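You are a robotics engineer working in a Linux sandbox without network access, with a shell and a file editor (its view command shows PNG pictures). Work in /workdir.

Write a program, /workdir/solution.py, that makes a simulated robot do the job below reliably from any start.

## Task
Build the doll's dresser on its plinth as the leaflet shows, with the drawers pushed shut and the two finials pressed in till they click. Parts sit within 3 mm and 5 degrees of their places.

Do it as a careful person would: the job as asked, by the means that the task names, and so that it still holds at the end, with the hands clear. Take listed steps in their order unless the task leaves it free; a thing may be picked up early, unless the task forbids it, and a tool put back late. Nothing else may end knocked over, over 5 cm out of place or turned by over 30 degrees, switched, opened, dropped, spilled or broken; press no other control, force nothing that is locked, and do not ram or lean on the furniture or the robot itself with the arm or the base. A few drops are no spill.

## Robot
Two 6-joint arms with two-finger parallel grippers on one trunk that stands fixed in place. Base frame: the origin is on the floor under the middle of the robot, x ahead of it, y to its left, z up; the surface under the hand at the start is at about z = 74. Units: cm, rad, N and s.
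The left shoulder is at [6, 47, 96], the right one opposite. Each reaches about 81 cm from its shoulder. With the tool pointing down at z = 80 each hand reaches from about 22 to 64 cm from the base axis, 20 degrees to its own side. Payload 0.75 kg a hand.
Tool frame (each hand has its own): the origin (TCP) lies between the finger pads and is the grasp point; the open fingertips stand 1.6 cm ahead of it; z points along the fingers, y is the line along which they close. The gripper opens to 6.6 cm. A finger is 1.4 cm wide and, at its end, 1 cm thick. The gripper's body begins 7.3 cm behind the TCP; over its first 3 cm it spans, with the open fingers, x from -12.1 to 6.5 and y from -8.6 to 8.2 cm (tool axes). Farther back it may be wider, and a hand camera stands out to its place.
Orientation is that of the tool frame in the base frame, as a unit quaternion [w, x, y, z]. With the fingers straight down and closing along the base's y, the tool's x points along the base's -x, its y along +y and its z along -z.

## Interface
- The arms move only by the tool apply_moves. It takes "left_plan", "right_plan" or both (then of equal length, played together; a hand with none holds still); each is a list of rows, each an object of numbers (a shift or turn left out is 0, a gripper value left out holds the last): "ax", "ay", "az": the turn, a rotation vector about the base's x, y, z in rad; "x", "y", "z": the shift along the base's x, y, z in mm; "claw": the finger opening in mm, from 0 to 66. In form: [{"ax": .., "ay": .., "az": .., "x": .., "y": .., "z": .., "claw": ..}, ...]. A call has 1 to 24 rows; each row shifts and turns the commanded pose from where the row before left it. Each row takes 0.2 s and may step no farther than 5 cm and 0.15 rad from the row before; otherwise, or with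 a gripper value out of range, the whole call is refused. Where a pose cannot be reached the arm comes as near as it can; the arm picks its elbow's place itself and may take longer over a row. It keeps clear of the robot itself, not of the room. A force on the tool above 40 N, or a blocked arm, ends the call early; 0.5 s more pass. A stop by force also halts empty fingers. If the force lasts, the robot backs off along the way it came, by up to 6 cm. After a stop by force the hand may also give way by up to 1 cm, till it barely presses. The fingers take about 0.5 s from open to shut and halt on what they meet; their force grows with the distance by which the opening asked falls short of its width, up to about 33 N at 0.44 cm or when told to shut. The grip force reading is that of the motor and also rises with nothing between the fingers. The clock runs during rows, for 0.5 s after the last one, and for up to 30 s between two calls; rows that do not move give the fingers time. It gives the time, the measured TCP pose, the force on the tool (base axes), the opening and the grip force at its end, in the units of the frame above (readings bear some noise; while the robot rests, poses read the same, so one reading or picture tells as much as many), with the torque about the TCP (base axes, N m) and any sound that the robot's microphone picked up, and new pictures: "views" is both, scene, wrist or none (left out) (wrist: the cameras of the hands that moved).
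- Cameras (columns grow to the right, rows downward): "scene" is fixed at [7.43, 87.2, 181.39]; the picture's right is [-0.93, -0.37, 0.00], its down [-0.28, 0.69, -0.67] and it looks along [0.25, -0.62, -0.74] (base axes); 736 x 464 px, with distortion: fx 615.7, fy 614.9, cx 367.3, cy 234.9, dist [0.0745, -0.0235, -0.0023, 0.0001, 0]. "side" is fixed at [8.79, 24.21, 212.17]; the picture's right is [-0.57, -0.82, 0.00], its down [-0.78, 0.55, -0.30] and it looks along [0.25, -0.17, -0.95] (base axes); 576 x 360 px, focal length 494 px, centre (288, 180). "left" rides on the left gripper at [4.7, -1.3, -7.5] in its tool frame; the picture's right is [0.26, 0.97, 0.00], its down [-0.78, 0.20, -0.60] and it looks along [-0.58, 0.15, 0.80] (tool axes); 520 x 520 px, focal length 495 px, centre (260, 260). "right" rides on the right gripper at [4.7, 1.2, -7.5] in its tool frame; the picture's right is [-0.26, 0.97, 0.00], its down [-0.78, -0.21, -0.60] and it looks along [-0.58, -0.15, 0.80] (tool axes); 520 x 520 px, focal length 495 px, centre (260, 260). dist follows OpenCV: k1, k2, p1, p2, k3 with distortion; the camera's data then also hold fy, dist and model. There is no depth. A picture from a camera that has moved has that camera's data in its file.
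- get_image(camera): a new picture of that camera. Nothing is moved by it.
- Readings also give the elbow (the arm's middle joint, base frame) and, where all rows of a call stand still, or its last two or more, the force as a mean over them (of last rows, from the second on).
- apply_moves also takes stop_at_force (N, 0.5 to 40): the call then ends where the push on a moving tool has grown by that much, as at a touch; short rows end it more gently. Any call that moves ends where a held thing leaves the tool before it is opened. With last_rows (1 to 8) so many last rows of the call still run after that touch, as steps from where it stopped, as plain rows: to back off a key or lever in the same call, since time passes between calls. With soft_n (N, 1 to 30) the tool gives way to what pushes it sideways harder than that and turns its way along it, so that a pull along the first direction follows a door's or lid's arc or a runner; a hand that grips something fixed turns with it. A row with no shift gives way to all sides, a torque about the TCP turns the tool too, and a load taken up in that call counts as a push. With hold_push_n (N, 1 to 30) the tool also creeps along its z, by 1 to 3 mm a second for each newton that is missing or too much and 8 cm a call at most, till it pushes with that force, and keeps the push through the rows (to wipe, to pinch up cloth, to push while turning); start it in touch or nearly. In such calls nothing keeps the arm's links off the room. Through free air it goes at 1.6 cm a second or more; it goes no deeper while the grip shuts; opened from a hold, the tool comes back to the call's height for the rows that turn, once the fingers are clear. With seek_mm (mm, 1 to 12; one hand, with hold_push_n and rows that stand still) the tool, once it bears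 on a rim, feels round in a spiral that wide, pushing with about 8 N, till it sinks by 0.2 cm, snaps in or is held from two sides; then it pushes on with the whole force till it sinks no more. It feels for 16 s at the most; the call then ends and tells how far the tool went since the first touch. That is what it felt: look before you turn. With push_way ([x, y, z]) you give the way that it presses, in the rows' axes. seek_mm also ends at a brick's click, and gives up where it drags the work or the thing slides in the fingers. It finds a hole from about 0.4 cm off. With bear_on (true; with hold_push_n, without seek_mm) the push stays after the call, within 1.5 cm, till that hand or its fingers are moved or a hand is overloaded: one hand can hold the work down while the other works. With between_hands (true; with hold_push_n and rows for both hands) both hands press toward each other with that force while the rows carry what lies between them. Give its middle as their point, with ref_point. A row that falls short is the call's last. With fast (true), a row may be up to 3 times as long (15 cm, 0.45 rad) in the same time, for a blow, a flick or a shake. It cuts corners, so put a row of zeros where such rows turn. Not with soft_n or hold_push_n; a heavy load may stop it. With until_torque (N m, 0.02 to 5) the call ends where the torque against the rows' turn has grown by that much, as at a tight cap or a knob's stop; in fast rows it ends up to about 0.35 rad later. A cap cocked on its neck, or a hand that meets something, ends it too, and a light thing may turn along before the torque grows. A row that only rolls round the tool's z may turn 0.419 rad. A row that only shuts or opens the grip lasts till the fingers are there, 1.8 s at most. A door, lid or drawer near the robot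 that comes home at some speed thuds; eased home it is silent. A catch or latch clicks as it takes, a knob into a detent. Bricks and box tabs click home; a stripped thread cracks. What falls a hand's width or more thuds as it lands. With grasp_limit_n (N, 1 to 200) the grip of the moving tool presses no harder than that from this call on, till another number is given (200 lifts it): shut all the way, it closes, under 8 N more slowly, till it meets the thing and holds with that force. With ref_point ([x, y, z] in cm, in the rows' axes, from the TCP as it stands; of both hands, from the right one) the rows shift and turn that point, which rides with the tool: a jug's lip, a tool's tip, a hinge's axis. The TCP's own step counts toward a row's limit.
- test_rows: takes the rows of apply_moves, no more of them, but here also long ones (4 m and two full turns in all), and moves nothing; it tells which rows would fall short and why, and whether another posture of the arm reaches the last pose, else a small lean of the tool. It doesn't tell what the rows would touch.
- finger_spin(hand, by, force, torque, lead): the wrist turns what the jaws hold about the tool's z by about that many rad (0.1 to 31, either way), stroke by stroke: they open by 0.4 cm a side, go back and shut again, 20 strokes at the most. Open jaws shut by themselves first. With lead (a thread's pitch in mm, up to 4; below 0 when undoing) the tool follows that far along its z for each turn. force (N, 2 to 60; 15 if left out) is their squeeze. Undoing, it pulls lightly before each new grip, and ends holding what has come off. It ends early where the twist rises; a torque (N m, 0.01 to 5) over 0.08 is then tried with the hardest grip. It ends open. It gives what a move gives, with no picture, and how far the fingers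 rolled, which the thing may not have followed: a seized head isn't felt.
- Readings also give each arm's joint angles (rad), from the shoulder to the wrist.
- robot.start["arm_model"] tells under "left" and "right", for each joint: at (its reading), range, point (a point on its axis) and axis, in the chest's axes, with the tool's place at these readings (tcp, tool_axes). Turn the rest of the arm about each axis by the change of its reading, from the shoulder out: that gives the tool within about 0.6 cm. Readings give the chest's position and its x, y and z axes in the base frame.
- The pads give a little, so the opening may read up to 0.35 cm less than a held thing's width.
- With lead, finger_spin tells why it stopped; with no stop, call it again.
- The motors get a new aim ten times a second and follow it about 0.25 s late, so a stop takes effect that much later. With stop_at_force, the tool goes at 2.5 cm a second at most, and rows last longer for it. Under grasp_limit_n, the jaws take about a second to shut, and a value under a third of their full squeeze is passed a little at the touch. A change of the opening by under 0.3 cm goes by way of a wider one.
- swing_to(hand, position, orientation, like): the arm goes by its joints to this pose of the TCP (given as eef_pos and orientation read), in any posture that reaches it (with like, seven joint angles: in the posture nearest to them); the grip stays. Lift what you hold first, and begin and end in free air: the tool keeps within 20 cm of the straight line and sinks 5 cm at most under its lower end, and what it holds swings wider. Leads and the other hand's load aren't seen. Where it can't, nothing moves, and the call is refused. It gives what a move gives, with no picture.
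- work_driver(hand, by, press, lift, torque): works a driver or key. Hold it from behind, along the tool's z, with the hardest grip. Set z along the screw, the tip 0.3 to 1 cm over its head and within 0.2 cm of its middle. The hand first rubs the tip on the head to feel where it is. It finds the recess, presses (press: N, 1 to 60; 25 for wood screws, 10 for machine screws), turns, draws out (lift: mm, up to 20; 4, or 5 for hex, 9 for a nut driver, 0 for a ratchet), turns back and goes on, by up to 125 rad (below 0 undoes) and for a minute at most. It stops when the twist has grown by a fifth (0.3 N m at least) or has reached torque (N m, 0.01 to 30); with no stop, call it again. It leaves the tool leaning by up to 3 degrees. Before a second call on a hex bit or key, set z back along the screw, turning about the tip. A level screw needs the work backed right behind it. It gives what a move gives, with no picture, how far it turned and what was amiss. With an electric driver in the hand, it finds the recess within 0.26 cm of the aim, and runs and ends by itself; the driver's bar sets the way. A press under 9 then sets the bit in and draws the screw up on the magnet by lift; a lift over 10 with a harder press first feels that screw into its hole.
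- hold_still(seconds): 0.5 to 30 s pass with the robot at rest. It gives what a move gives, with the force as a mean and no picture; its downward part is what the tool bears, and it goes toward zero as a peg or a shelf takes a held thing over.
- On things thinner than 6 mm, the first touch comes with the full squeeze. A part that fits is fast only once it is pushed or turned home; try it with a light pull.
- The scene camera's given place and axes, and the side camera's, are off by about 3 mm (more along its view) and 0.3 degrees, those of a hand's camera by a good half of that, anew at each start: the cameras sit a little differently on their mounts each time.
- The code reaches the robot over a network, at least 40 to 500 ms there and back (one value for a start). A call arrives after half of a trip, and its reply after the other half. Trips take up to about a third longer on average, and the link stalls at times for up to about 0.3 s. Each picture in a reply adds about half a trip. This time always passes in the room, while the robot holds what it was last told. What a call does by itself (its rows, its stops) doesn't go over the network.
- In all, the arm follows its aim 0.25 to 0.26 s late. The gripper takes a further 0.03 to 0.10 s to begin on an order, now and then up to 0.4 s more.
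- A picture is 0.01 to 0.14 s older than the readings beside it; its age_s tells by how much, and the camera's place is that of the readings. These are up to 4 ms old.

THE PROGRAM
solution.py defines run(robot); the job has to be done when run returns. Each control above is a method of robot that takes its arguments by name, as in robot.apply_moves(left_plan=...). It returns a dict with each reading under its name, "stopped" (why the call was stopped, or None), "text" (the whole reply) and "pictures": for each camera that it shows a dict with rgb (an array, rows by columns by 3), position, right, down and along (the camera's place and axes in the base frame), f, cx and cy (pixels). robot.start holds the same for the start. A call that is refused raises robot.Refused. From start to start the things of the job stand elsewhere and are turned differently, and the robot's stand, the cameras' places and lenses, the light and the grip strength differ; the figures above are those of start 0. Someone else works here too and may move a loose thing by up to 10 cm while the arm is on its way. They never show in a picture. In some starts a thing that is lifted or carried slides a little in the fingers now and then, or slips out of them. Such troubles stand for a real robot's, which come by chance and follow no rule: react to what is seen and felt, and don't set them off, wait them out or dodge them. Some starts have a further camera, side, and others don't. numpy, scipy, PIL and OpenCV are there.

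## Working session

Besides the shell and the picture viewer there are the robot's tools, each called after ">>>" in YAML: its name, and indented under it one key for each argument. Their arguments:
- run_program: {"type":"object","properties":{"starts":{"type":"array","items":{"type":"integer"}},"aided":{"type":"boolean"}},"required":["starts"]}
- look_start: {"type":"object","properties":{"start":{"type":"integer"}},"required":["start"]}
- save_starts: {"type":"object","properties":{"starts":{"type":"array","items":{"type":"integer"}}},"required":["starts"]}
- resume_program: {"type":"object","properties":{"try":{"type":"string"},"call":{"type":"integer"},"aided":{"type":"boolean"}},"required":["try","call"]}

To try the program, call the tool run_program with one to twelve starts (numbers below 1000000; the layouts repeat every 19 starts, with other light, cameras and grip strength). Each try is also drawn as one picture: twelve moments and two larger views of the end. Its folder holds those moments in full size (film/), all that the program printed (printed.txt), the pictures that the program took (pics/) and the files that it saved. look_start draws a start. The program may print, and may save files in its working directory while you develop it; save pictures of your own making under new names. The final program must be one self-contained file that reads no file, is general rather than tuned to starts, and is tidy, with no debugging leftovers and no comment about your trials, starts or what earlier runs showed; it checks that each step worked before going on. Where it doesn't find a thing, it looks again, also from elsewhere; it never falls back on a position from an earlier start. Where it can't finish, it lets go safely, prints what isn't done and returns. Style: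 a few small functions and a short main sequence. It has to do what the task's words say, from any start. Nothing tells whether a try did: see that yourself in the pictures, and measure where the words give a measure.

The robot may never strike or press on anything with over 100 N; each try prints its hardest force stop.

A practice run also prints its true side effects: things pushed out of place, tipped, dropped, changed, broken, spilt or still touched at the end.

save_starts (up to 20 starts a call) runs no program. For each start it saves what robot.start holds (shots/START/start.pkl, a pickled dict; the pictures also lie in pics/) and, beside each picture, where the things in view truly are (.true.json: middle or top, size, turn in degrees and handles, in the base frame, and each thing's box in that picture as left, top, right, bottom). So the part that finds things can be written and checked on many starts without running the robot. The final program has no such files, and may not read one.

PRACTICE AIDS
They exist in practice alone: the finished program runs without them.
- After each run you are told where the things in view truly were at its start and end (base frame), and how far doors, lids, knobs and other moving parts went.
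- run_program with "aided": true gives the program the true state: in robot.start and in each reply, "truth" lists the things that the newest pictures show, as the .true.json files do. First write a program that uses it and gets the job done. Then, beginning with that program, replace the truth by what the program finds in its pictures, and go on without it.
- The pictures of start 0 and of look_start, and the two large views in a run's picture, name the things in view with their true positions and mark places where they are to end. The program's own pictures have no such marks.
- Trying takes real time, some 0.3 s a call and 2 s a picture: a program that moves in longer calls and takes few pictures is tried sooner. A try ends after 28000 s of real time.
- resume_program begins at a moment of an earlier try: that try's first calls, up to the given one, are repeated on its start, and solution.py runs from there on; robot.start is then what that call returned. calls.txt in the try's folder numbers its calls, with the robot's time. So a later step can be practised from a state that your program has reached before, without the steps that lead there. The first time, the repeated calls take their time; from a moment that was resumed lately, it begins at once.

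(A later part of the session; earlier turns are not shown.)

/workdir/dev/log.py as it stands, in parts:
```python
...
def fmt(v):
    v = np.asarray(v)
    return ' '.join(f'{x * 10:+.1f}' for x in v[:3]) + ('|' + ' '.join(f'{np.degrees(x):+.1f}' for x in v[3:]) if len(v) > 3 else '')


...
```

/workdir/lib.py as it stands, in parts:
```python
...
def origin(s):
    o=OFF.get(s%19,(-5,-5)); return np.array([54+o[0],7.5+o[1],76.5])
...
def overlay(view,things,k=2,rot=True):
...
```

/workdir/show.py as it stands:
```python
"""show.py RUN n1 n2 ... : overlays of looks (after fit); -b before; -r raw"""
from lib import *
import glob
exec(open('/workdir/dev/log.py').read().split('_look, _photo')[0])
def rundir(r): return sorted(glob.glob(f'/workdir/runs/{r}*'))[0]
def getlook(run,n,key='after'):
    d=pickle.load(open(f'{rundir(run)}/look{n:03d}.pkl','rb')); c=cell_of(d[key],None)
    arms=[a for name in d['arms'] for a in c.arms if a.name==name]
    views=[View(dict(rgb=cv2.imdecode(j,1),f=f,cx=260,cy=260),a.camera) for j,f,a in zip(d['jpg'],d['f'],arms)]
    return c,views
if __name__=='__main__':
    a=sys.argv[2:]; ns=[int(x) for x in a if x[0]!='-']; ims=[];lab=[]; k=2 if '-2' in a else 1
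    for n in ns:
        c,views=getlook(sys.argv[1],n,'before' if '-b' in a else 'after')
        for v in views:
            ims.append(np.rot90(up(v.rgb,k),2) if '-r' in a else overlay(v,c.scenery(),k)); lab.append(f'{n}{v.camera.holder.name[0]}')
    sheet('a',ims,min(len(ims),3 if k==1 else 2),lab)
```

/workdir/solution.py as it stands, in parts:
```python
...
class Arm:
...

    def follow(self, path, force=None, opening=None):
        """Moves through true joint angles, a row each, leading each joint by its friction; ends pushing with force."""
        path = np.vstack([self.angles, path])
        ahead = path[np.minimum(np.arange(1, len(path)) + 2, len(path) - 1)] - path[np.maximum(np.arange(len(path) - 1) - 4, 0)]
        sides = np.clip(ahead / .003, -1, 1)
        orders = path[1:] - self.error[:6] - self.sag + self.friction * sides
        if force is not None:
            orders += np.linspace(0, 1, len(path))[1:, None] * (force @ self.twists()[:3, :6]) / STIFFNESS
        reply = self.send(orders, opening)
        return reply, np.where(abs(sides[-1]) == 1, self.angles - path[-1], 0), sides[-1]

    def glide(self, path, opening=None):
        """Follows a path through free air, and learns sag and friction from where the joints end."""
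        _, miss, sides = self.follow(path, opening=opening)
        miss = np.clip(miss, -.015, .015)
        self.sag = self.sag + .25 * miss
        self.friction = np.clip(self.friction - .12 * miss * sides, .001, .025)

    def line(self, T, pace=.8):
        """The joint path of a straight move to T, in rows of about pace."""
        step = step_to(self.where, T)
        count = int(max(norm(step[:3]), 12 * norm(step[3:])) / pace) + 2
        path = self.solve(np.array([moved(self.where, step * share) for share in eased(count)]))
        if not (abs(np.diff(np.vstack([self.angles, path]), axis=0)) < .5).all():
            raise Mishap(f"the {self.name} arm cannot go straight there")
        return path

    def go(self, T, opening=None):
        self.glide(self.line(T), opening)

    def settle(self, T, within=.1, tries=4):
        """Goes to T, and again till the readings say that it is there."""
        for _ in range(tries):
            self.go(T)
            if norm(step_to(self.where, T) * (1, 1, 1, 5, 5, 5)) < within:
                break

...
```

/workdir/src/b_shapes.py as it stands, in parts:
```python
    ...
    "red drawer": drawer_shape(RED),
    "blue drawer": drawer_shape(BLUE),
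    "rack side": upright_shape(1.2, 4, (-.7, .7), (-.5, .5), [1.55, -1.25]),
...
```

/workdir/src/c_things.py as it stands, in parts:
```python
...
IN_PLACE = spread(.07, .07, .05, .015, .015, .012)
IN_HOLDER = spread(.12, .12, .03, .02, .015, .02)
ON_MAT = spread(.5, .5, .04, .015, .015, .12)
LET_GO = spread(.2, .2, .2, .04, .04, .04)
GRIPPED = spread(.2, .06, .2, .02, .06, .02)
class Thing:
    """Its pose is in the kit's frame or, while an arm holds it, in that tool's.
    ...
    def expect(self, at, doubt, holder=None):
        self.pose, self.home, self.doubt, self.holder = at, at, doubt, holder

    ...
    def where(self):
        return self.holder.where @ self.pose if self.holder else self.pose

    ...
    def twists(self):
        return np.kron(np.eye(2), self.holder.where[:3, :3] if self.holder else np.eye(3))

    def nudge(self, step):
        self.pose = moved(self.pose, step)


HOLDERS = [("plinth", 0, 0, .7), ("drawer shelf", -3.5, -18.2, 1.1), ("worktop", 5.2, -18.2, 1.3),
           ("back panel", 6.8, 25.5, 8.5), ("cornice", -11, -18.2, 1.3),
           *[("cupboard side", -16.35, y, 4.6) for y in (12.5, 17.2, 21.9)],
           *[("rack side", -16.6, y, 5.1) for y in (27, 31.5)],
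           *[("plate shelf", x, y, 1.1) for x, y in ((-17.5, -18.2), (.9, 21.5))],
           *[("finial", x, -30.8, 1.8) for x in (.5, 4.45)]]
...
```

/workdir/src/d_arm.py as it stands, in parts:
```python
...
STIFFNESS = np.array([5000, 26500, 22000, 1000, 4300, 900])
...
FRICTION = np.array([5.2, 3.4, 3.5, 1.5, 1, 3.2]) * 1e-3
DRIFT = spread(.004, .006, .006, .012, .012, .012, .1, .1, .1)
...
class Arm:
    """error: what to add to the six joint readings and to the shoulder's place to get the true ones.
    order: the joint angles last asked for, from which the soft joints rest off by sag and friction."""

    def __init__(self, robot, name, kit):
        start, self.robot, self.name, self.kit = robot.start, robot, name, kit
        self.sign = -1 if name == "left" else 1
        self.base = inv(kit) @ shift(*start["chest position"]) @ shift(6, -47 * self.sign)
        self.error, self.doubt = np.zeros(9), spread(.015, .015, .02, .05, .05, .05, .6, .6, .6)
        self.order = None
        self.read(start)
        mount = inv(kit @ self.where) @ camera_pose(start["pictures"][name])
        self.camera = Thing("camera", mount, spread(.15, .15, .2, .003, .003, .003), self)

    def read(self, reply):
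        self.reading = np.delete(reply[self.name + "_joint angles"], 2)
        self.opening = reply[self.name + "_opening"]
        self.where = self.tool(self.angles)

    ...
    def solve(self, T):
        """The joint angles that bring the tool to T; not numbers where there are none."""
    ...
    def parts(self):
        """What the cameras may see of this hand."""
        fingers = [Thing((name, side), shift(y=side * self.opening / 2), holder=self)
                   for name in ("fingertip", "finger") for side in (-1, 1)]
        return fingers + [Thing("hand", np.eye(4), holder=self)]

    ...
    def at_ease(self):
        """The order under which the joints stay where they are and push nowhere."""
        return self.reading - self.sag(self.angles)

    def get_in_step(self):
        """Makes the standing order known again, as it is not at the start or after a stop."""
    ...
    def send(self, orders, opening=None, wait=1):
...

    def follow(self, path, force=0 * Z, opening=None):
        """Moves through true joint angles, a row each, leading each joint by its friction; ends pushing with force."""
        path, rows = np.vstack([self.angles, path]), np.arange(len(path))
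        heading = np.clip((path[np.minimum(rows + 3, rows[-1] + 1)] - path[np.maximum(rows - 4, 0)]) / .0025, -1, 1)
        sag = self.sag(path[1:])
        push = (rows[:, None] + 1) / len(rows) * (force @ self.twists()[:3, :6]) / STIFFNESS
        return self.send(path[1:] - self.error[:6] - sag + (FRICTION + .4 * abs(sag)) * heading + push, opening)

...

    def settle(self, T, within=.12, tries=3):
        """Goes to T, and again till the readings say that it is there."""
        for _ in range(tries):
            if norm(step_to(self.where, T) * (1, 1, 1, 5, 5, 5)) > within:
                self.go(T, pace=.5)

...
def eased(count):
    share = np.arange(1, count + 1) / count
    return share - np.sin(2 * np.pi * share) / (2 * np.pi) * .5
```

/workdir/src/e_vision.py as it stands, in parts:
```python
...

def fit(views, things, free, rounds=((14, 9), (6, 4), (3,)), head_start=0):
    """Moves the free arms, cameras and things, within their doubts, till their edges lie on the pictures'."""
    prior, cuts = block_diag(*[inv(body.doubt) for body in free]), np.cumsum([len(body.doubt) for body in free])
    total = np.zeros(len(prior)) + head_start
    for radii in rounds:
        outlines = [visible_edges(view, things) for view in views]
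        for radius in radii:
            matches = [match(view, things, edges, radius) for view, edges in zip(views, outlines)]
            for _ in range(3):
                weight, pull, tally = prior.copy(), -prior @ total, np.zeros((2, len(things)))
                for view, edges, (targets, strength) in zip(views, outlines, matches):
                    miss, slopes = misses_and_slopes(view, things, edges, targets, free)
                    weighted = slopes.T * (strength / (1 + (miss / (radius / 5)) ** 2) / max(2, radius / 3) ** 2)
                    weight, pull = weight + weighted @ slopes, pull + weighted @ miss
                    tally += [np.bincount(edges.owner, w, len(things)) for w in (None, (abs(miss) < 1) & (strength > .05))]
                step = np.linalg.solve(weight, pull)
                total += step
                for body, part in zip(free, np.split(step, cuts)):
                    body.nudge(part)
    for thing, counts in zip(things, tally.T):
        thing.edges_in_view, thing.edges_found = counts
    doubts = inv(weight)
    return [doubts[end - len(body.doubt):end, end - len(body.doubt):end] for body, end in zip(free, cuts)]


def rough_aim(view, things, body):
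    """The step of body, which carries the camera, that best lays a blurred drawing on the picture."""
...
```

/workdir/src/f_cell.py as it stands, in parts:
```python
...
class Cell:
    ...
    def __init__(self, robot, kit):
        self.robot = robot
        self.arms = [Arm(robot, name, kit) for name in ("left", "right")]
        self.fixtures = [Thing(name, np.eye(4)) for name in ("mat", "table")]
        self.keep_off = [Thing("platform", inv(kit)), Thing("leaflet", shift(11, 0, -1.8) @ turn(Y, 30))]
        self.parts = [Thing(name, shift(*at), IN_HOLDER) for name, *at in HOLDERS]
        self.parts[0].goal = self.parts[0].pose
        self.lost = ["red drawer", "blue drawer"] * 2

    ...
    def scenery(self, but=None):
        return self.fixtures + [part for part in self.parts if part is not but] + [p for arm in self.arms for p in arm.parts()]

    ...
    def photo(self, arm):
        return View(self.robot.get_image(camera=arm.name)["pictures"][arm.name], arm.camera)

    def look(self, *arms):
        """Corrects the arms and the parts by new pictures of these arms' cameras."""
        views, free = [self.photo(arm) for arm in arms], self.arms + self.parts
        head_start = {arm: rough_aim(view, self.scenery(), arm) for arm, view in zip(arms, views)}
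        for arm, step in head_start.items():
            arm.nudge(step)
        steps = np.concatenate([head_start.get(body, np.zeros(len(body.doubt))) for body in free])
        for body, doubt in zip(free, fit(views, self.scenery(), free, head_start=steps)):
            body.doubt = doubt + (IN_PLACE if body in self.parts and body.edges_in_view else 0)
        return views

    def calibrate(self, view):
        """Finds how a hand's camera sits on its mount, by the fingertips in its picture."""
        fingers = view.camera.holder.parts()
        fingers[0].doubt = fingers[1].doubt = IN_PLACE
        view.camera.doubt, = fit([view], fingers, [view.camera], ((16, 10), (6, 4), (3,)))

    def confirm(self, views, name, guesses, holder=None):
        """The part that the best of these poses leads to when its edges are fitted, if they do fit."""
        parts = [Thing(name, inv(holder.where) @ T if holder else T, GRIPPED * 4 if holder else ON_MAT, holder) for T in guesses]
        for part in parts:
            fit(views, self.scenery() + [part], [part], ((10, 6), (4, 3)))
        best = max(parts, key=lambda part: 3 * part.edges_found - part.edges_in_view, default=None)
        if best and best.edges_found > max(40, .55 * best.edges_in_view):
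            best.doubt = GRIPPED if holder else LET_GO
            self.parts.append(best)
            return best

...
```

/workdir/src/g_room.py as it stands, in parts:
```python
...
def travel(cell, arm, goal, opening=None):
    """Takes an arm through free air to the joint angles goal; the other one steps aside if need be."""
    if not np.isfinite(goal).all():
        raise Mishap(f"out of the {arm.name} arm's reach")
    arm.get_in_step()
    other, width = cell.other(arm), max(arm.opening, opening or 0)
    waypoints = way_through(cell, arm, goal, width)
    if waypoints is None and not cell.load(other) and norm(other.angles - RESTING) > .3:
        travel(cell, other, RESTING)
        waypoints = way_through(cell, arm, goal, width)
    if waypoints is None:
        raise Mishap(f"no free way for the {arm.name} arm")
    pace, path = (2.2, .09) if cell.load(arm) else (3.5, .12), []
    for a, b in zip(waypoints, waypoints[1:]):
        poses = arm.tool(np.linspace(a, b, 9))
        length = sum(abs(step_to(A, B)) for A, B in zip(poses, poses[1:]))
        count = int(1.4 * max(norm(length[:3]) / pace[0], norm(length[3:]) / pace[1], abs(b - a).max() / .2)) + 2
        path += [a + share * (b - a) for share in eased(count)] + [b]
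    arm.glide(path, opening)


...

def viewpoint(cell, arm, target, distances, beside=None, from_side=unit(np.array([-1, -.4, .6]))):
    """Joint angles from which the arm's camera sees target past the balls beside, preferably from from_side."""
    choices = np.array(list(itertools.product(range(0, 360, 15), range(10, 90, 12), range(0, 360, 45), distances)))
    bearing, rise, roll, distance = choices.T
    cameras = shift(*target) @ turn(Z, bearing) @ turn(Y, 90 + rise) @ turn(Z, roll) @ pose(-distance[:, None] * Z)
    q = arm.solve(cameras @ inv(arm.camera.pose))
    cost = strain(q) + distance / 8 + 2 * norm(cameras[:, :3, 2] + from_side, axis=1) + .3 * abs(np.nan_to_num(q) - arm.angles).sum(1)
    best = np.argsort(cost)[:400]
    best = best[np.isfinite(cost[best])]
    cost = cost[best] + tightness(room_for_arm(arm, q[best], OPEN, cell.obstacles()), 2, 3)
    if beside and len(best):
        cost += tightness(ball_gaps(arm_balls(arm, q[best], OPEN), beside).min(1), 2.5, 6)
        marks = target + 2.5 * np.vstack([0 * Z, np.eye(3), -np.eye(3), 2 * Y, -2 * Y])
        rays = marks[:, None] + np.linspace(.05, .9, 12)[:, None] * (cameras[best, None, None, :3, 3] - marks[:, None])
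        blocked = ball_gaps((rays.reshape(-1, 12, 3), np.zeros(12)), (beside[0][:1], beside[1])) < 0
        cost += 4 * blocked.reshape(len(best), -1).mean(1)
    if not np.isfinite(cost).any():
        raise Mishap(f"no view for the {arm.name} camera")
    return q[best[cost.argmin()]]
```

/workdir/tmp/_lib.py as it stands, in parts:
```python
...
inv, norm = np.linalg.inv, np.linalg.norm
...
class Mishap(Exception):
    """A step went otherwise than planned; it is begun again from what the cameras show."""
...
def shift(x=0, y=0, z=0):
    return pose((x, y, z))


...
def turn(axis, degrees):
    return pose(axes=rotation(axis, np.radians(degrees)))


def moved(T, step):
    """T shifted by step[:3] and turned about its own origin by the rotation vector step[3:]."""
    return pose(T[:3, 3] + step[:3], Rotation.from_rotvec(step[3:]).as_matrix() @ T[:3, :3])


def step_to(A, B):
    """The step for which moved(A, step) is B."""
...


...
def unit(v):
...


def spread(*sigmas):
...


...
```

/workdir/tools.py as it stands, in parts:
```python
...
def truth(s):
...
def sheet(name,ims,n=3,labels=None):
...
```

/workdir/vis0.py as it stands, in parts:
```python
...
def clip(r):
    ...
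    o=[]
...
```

```bash
cd /workdir && python3 - <<'EOF'
def sub(f,a,b,n=1):
    s=open(f).read(); assert a in s,(f,a); open(f,'w').write(s.replace(a,b,n))
f='src/d_arm.py'
sub(f,"        self.order = None\n        self.read(start)","        self.order, self.trim = None, np.zeros(6)\n        self.read(start)")
sub(f,"rest off by sag and friction.","rest off by sag, trim and friction.")
sub(f,"return self.reading - self.sag(self.angles)","return self.reading - self.sag(self.angles) - self.trim")
s=open(f).read()
a=s.index('    def follow'); b=s.index('    def settle')
s=s[:a]+'''    def follow(self, path, force=None, opening=None):
        """Moves through true joint angles, a row each, leading each joint by its friction.
        With a force, it ends pushing so; without, it is in free air and learns its trim."""
        path, rows = np.vstack([self.angles, path]), np.arange(len(path))
        heading = np.clip((path[np.minimum(rows + 3, len(rows))] - path[np.maximum(rows - 4, 0)]) / .0025, -1, 1)
        sag = self.sag(path[1:])
        orders = path[1:] - self.error[:6] - sag - self.trim + (FRICTION + .4 * abs(sag)) * heading
        if force is not None:
            orders += (rows[:, None] + 1) / len(rows) * (force @ self.twists()[:3, :6]) / STIFFNESS
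        reply = self.send(orders, opening)
        if force is None:
            self.trim = self.trim + .15 * np.clip(self.angles - path[-1], -.012, .012) * (abs(heading[-1]) == 1)
        return reply

    def line(self, T, pace):
        """The joint path of a straight move to T, in rows of about pace."""
        step = step_to(self.where, T)
        count = int(max(norm(step[:3]), 12 * norm(step[3:])) / pace) + 2
        path = self.solve(np.array([moved(self.where, step * share) for share in eased(count)]))
        if not (abs(np.diff(np.vstack([self.angles, path]), axis=0)) < .5).all():
            raise Mishap(f"the {self.name} arm cannot go straight there")
        return path

    def go(self, T, opening=None):
        self.follow(self.line(T, .7), opening=opening)

    def slide(self, T, force=0 * Z):
        """Moves slowly and straight while in touch with something."""
        return self.follow(self.line(T, .3), force)

'''+s[b:]
s=s.replace("self.go(T, pace=.5)","self.go(T)")
open(f,'w').write(s)

sub('src/g_room.py',"arm.glide(path, opening)","arm.follow(path, opening=opening)")
sub('src/g_room.py',"    arm.get_in_step()\n","")
sub('src/g_room.py','''def viewpoint(cell, arm, target, distances, beside=None, from_side=unit(np.array([-1, -.4, .6]))):''','''def viewpoint(cell, arm, target, from_side, distances, beside=None):''')
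sub('src/g_room.py','''cameras[:, :3, 2] + from_side''','''cameras[:, :3, 2] + unit(from_side)''')

f='src/e_vision.py'
sub(f,'''def fit(views, things, free, rounds=((14, 9), (6, 4), (3,)), head_start=0):
    """Moves the free arms, cameras and things, within their doubts, till their edges lie on the pictures'."""
    prior, cuts = block_diag(*[inv(body.doubt) for body in free]), np.cumsum([len(body.doubt) for body in free])
    total = np.zeros(len(prior)) + head_start
''','''def fit(views, things, free, rounds=((14, 9), (6, 4), (3,))):
    """Moves the free arms, cameras and things, within their doubts, till their edges lie on the pictures'.
    Gives the doubts that remain."""
    prior, cuts = block_diag(*[inv(body.doubt) for body in free]), np.cumsum([len(body.doubt) for body in free])
''')
sub(f,'''                weight, pull, tally = prior.copy(), -prior @ total, np.zeros((2, len(things)))
''','''                weight, pull = prior.copy(), -prior @ np.concatenate([body.from_home() for body in free])
                tally = np.zeros((2, len(things)))
''')
sub(f,'''                step = np.linalg.solve(weight, pull)
                total += step
                for body, part in zip(free, np.split(step, cuts)):
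                    body.nudge(part)
''','''                for body, step in zip(free, np.split(np.linalg.solve(weight, pull), cuts)):
                    body.nudge(step)
''')
sub('src/c_things.py','''    def nudge(self, step):
        self.pose = moved(self.pose, step)
''','''    def from_home(self):
        return step_to(self.home, self.pose)

    def nudge(self, step):
        self.pose = moved(self.pose, step)
''')
f='src/d_arm.py'
sub(f,'''    def nudge(self, step):''','''    def from_home(self):
        return self.error - self.home

    def nudge(self, step):''')
sub(f,'''        self.error, self.doubt = np.zeros(9), spread(.015, .015, .02, .05, .05, .05, .6, .6, .6)
''','''        self.error = self.home = np.zeros(9)
        self.doubt = spread(.015, .015, .02, .05, .05, .05, .6, .6, .6)
''')
f='src/f_cell.py'
s=open(f).read()
a=s.index('    def look(self'); b=s.index('    def confirm')
s=s[:a]+'''    def look(self, *arms):
        """Corrects the arms and the parts by new pictures of these arms' cameras."""
        views = [self.photo(arm) for arm in arms]
        self.study(views)
        return views

    def study(self, views):
        for view in views:
            view.camera.holder.nudge(rough_aim(view, self.scenery(), view.camera.holder))
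        for arm, doubt in zip(self.arms, fit(views, self.scenery(), self.arms + self.parts)):
            arm.home, arm.doubt = arm.error, doubt + .02 * DRIFT

    def calibrate(self, view):
        """Finds how a hand's camera sits on its mount, by the fingertips in its picture."""
        fingers = view.camera.holder.parts()
        fingers[0].doubt = fingers[1].doubt = IN_PLACE
        view.camera.doubt, = fit([view], fingers, [view.camera], ((16, 10), (6, 4), (3,)))

'''+s[b:]
s=s.replace("            best.doubt = GRIPPED if holder else LET_GO\n","            best.expect(best.pose, GRIPPED if holder else ON_MAT, holder)\n")
s=s.replace("        self.parts[0].goal = self.parts[0].pose\n","        self.parts[0].goal, self.parts[0].doubt = self.parts[0].pose, IN_PLACE\n")
open(f,'w').write(s)
EOF
cat > tmp/t5.py <<'EOF'
import sys; sys.path.insert(0,'/workdir')
from show import *
prev=None
for n in range(3,13):
    c,views=getlook('006',n,'before')
    for a in c.arms: a.home=a.error; a.doubt=a.doubt+.02*DRIFT
    for p in c.parts:
        if p.holder: p.expect(p.pose,GRIPPED,p.holder)
        elif p.goal is not None: p.home=p.goal; p.doubt=IN_PLACE
        elif 'drawer' in p.name and 'shelf' not in p.name: p.expect(p.pose,ON_MAT)
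        else:
            h=min([shift(*at) for nm,*at in HOLDERS if nm==p.name],key=lambda T:norm(T-p.pose))
            if norm(h-p.pose)<1: p.home=h; p.doubt=IN_HOLDER
            else: p.expect(p.pose,LET_GO)
    w=[a.where for a in c.arms]; t=time.time()
    c.study(views)
    ev=c.parts+c.fixtures
    print(n,[fmt(step_to(T,a.where)) for a,T in zip(c.arms,w)],sum(p.edges_found for p in ev),sum(p.edges_in_view for p in ev),round(time.time()-t,1))
    for p in ev:
        if p.edges_in_view>60: print('     ',p.name,p.edges_found,p.edges_in_view,fmt(p.from_home()), p.where[:3,3] if p.holder else '')
    if n==11: sheet('a',[overlay(v,c.scenery(),2) for v in views],2)
EOF
python3 tmp/t5.py
```

```text
3 ['+3.6 +0.1 +1.5|+0.3 -0.3 +0.2', '+0.0 +0.0 +0.0|+0.0 +0.0 +0.0'] 475.0 857.0 0.9
      cupboard side 176.0 284.0 -0.1 -0.4 +0.0|-1.1 -0.2 +0.0 
      cupboard side 106.0 160.0 -0.1 +0.3 -0.0|-0.0 -0.1 -0.2 
      red drawer 78.0 250.0 -3.3 +1.7 -0.0|-0.0 -0.0 +0.2 
      mat 115.0 163.0 +0.0 +0.0 +0.0|+0.0 +0.0 +0.0 
4 ['-0.9 -1.3 +0.4|-0.3 +0.4 +0.1', '+2.4 -0.5 +4.7|+0.2 -0.4 -0.5'] 2197.0 2613.0 1.5
      plinth 548.0 572.0 +0.0 +0.1 +0.0|+0.0 -0.3 +0.1 
      drawer shelf 158.0 160.0 -0.7 +0.2 -0.1|-0.1 -0.3 -0.1 
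      worktop 496.0 544.0 +0.1 +0.4 +0.1|+0.0 -0.4 +0.0 
      cornice 342.0 360.0 +0.2 -0.0 +0.0|+0.1 -0.4 -0.1 
      cupboard side 253.0 328.0 -0.6 -0.9 -0.4|+0.2 -0.4 -0.1 [-0.56 -6.17  6.43]
      red drawer 81.0 156.0 +0.2 +3.8 +0.1|+0.1 +0.2 -0.2 
      mat 282.0 422.0 +0.0 +0.0 +0.0|+0.0 +0.0 +0.0 
5 ['+0.0 +1.2 -0.6|+0.2 +0.1 +0.1', '-0.7 -0.7 -1.1|-0.1 +0.2 -0.0'] 2123.0 2613.0 1.5
      plinth 504.0 554.0 -0.1 -0.0 +0.1|-0.0 -0.3 +0.0 
      drawer shelf 160.0 161.0 -0.5 +0.3 -0.0|-0.1 -0.3 -0.0 
      worktop 494.0 569.0 +0.1 +0.2 +0.1|+0.1 -0.4 +0.1 
      cornice 332.0 358.0 +0.4 -0.0 +0.0|+0.1 -0.4 +0.0 
      cupboard side 246.0 323.0 -0.1 -0.0 +0.1|+0.0 -0.0 +0.0 [-0.5  -6.28  5.89]
      red drawer 83.0 157.0 +0.4 +2.3 +0.0|+0.1 +0.2 -0.1 
      mat 282.0 422.0 +0.0 +0.0 +0.0|+0.0 +0.0 +0.0 
6 ['-0.5 -1.0 +0.7|-0.1 -0.0 -0.1', '-0.6 -0.6 -1.2|-0.1 +0.2 -0.0'] 2101.0 2553.0 1.5
      plinth 528.0 558.0 -0.3 +0.4 +0.0|+0.0 -0.3 -0.0 
      drawer shelf 163.0 164.0 -0.7 +0.2 -0.1|-0.0 -0.3 -0.0 
      worktop 486.0 545.0 +0.1 +0.5 +0.0|+0.1 -0.4 +0.1 
      cornice 311.0 330.0 +0.3 -0.1 -0.1|+0.0 -0.4 -0.0 
      cupboard side 234.0 298.0 +0.1 -0.0 +0.0|+0.1 +0.3 -0.0 [-0.42 -6.15  4.87]
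      red drawer 76.0 169.0 +0.5 +1.6 +0.0|+0.1 +0.1 -0.3 
      mat 284.0 435.0 +0.0 +0.0 +0.0|+0.0 +0.0 +0.0 
7 ['-0.6 +0.4 -1.1|+0.2 +0.2 +0.1', '-0.6 -0.3 -0.8|-0.1 +0.2 +0.0'] 2360.0 2887.0 1.0
      plinth 626.0 660.0 -0.3 +0.3 +0.1|+0.0 -0.4 -0.0 
      drawer shelf 174.0 175.0 -0.4 +0.2 -0.1|-0.2 -0.5 -0.1 
      worktop 439.0 489.0 -0.0 +0.1 +0.1|+0.1 -0.3 +0.1 
      cornice 348.0 366.0 +0.2 -0.5 -0.1|+0.0 -0.4 +0.0 
      cupboard side 377.0 502.0 -0.3 -0.0 -0.3|+0.2 -0.8 +0.1 
      red drawer 78.0 169.0 -0.2 +1.6 +0.0|+0.0 +0.2 -0.0 
      mat 285.0 461.0 +0.0 +0.0 +0.0|+0.0 +0.0 +0.0 
8 ['+0.5 -1.4 +1.1|-0.1 -0.0 -0.3', '+0.0 +0.0 +0.0|+0.0 +0.0 +0.0'] 580.0 836.0 0.4
      cupboard side 217.0 307.0 +0.1 -0.1 +0.1|-0.1 -0.2 -0.0 
      cupboard side 101.0 154.0 +0.1 +0.3 +0.0|+0.1 +0.3 -0.0 
      red drawer 56.0 95.0 +0.1 -1.2 -0.0|-0.4 +0.0 -1.5 
      mat 206.0 276.0 +0.0 +0.0 +0.0|+0.0 +0.0 +0.0 
9 ['-0.2 +1.6 -2.0|-0.1 +0.2 +0.4', '+1.5 +0.4 +4.7|+0.2 -0.3 +0.2'] 1884.0 2420.0 1.4
      plinth 654.0 717.0 -0.2 +0.4 +0.1|+0.1 -0.5 +0.2 
      cornice 147.0 187.0 -0.0 -0.5 -0.0|-0.0 -0.5 -0.0 
      cupboard side 198.0 276.0 -0.4 +0.4 -0.1|-0.3 -0.2 +0.6 
      cupboard side 262.0 339.0 +1.1 -0.8 -0.5|+0.2 +0.1 -0.3 [-0.71  0.29  6.42]
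      plate shelf 94.0 97.0 +0.3 +0.0 +0.0|+0.1 -0.4 -0.1 
      red drawer 128.0 215.0 -0.6 +0.6 -0.1|+0.1 +0.2 +0.2 
      mat 354.0 505.0 +0.0 +0.0 +0.0|+0.0 +0.0 +0.0 
10 ['-0.6 -0.1 +0.2|-0.1 +0.1 +0.1', '-0.2 +0.3 +0.3|+0.0 +0.1 +0.0'] 1886.0 2401.0 0.8
      plinth 633.0 688.0 +0.0 +0.4 +0.1|+0.1 -0.5 +0.1 
      cornice 157.0 184.0 +0.1 -0.5 +0.0|+0.1 -0.4 +0.0 
      cupboard side 199.0 278.0 -0.1 +0.4 -0.0|-0.4 -0.1 +0.6 
      cupboard side 271.0 344.0 +0.0 -0.0 +0.1|-0.0 +0.1 +0.0 [-0.4  -0.    6.01]
      plate shelf 93.0 97.0 +0.2 -0.0 +0.0|+0.1 -0.3 -0.0 
      red drawer 137.0 236.0 -0.4 +1.3 -0.1|+0.5 +0.3 +0.3 
      mat 361.0 492.0 +0.0 +0.0 +0.0|+0.0 +0.0 +0.0 
11 ['-0.5 +0.6 -0.2|+0.1 +0.1 +0.1', '-0.0 +0.7 +0.9|+0.1 +0.0 +0.0'] 1900.0 2427.0 0.9
      plinth 681.0 768.0 -0.3 +0.4 +0.1|+0.1 -0.3 +0.3 
      cornice 167.0 189.0 -0.0 -0.8 +0.0|+0.2 -0.5 +0.1 
      cupboard side 197.0 279.0 -0.1 +0.3 +0.2|-0.4 -0.1 +0.4 
      cupboard side 244.0 328.0 +0.5 -0.1 +0.3|+0.2 +0.9 +0.4 [-0.38  0.06  4.91]
      plate shelf 100.0 103.0 +0.1 +0.0 +0.0|+0.0 -0.4 -0.0 
      red drawer 141.0 239.0 -0.4 +0.8 -0.1|+0.2 +0.2 +0.0 
      mat 340.0 472.0 +0.0 +0.0 +0.0|+0.0 +0.0 +0.0 
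12 ['-0.2 +0.5 +0.2|-0.1 +0.1 +0.2', '-0.0 +0.8 +0.9|+0.1 -0.0 +0.1'] 2089.0 2709.0 1.2
      plinth 671.0 747.0 -0.4 +0.3 +0.1|+0.1 -0.3 +0.3 
      cornice 162.0 188.0 -0.1 -0.9 +0.0|+0.3 -0.5 +0.1 
      cupboard side 248.0 370.0 -0.1 +0.3 +0.2|-0.3 +0.0 +0.3 
      cupboard side 386.0 495.0 +0.1 +0.6 +0.8|+0.6 -0.8 -0.0 
      plate shelf 95.0 100.0 +0.1 +0.0 +0.0|+0.0 -0.3 -0.1 
      red drawer 136.0 236.0 -0.3 +1.3 -0.0|+0.3 +0.2 +0.1 
      mat 333.0 475.0 +0.0 +0.0 +0.0|+0.0 +0.0 +0.0 
```

```bash
cd /workdir && cat > tmp/t6.py <<'EOF'
import sys; sys.path.insert(0,'/workdir')
from show import *
ims=[]
for n in (1,2,3,9):
    c,views=getlook('006',n,'after')
    for a in c.arms: a.home=a.error
    for p in c.parts: p.home=p.pose
    c.parts=[p for p in c.parts if 'e drawer' not in p.name and 'd drawer' not in p.name]
    for t in truth(0):
        if 'doll' in t['name']: c.parts.append(Thing(t['name'].replace('doll ',''),shift(*(np.array(t['centre'])-origin(0)))@turn(Z,t['yaw']+90),ON_MAT))
    c.study(views)
    print([(p.name,p.edges_found,p.edges_in_view,fmt(p.from_home())) for p in c.parts[-4:]])
    ims.append(overlay(views[-1],c.scenery(),2))
sheet('a',ims,2)
EOF
python3 tmp/t6.py
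```

```text
[('blue drawer', np.float64(0.0), np.float64(0.0), '+0.0 +0.0 +0.0|+0.0 +0.0 +0.0'), ('blue drawer', np.float64(0.0), np.float64(0.0), '+0.0 +0.0 +0.0|+0.0 +0.0 +0.0'), ('red drawer', np.float64(159.0), np.float64(229.0), '-0.7 +0.1 -0.0|+0.3 +0.1 -0.1'), ('red drawer', np.float64(220.0), np.float64(276.0), '-0.0 -0.2 -0.1|-0.0 +0.0 +0.3')]
[('blue drawer', np.float64(205.0), np.float64(243.0), '+0.1 -0.1 -0.2|-0.0 +0.4 -0.0'), ('blue drawer', np.float64(187.0), np.float64(227.0), '+0.5 -0.1 -0.1|-0.1 -0.3 +0.2'), ('red drawer', np.float64(0.0), np.float64(3.0), '-0.0 +0.0 +0.0|+0.0 +0.0 -0.0'), ('red drawer', np.float64(0.0), np.float64(0.0), '+0.0 +0.0 +0.0|+0.0 +0.0 +0.0')]
[('blue drawer', np.float64(0.0), np.float64(0.0), '+0.0 +0.0 +0.0|+0.0 +0.0 +0.0'), ('blue drawer', np.float64(0.0), np.float64(0.0), '+0.0 +0.0 +0.0|+0.0 +0.0 +0.0'), ('red drawer', np.float64(174.0), np.float64(243.0), '-0.0 -0.4 -0.0|-0.6 -1.1 -0.5'), ('red drawer', np.float64(0.0), np.float64(0.0), '+0.0 +0.0 +0.0|+0.0 +0.0 +0.0')]
[('blue drawer', np.float64(0.0), np.float64(0.0), '+0.0 +0.0 +0.0|+0.0 +0.0 +0.0'), ('blue drawer', np.float64(0.0), np.float64(0.0), '+0.0 +0.0 +0.0|+0.0 +0.0 +0.0'), ('red drawer', np.float64(187.0), np.float64(257.0), '-0.2 -0.0 -0.1|-0.0 -0.1 -0.2'), ('red drawer', np.float64(34.0), np.float64(49.0), '+1.2 +1.9 +0.0|-0.1 +0.0 -1.5')]
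```

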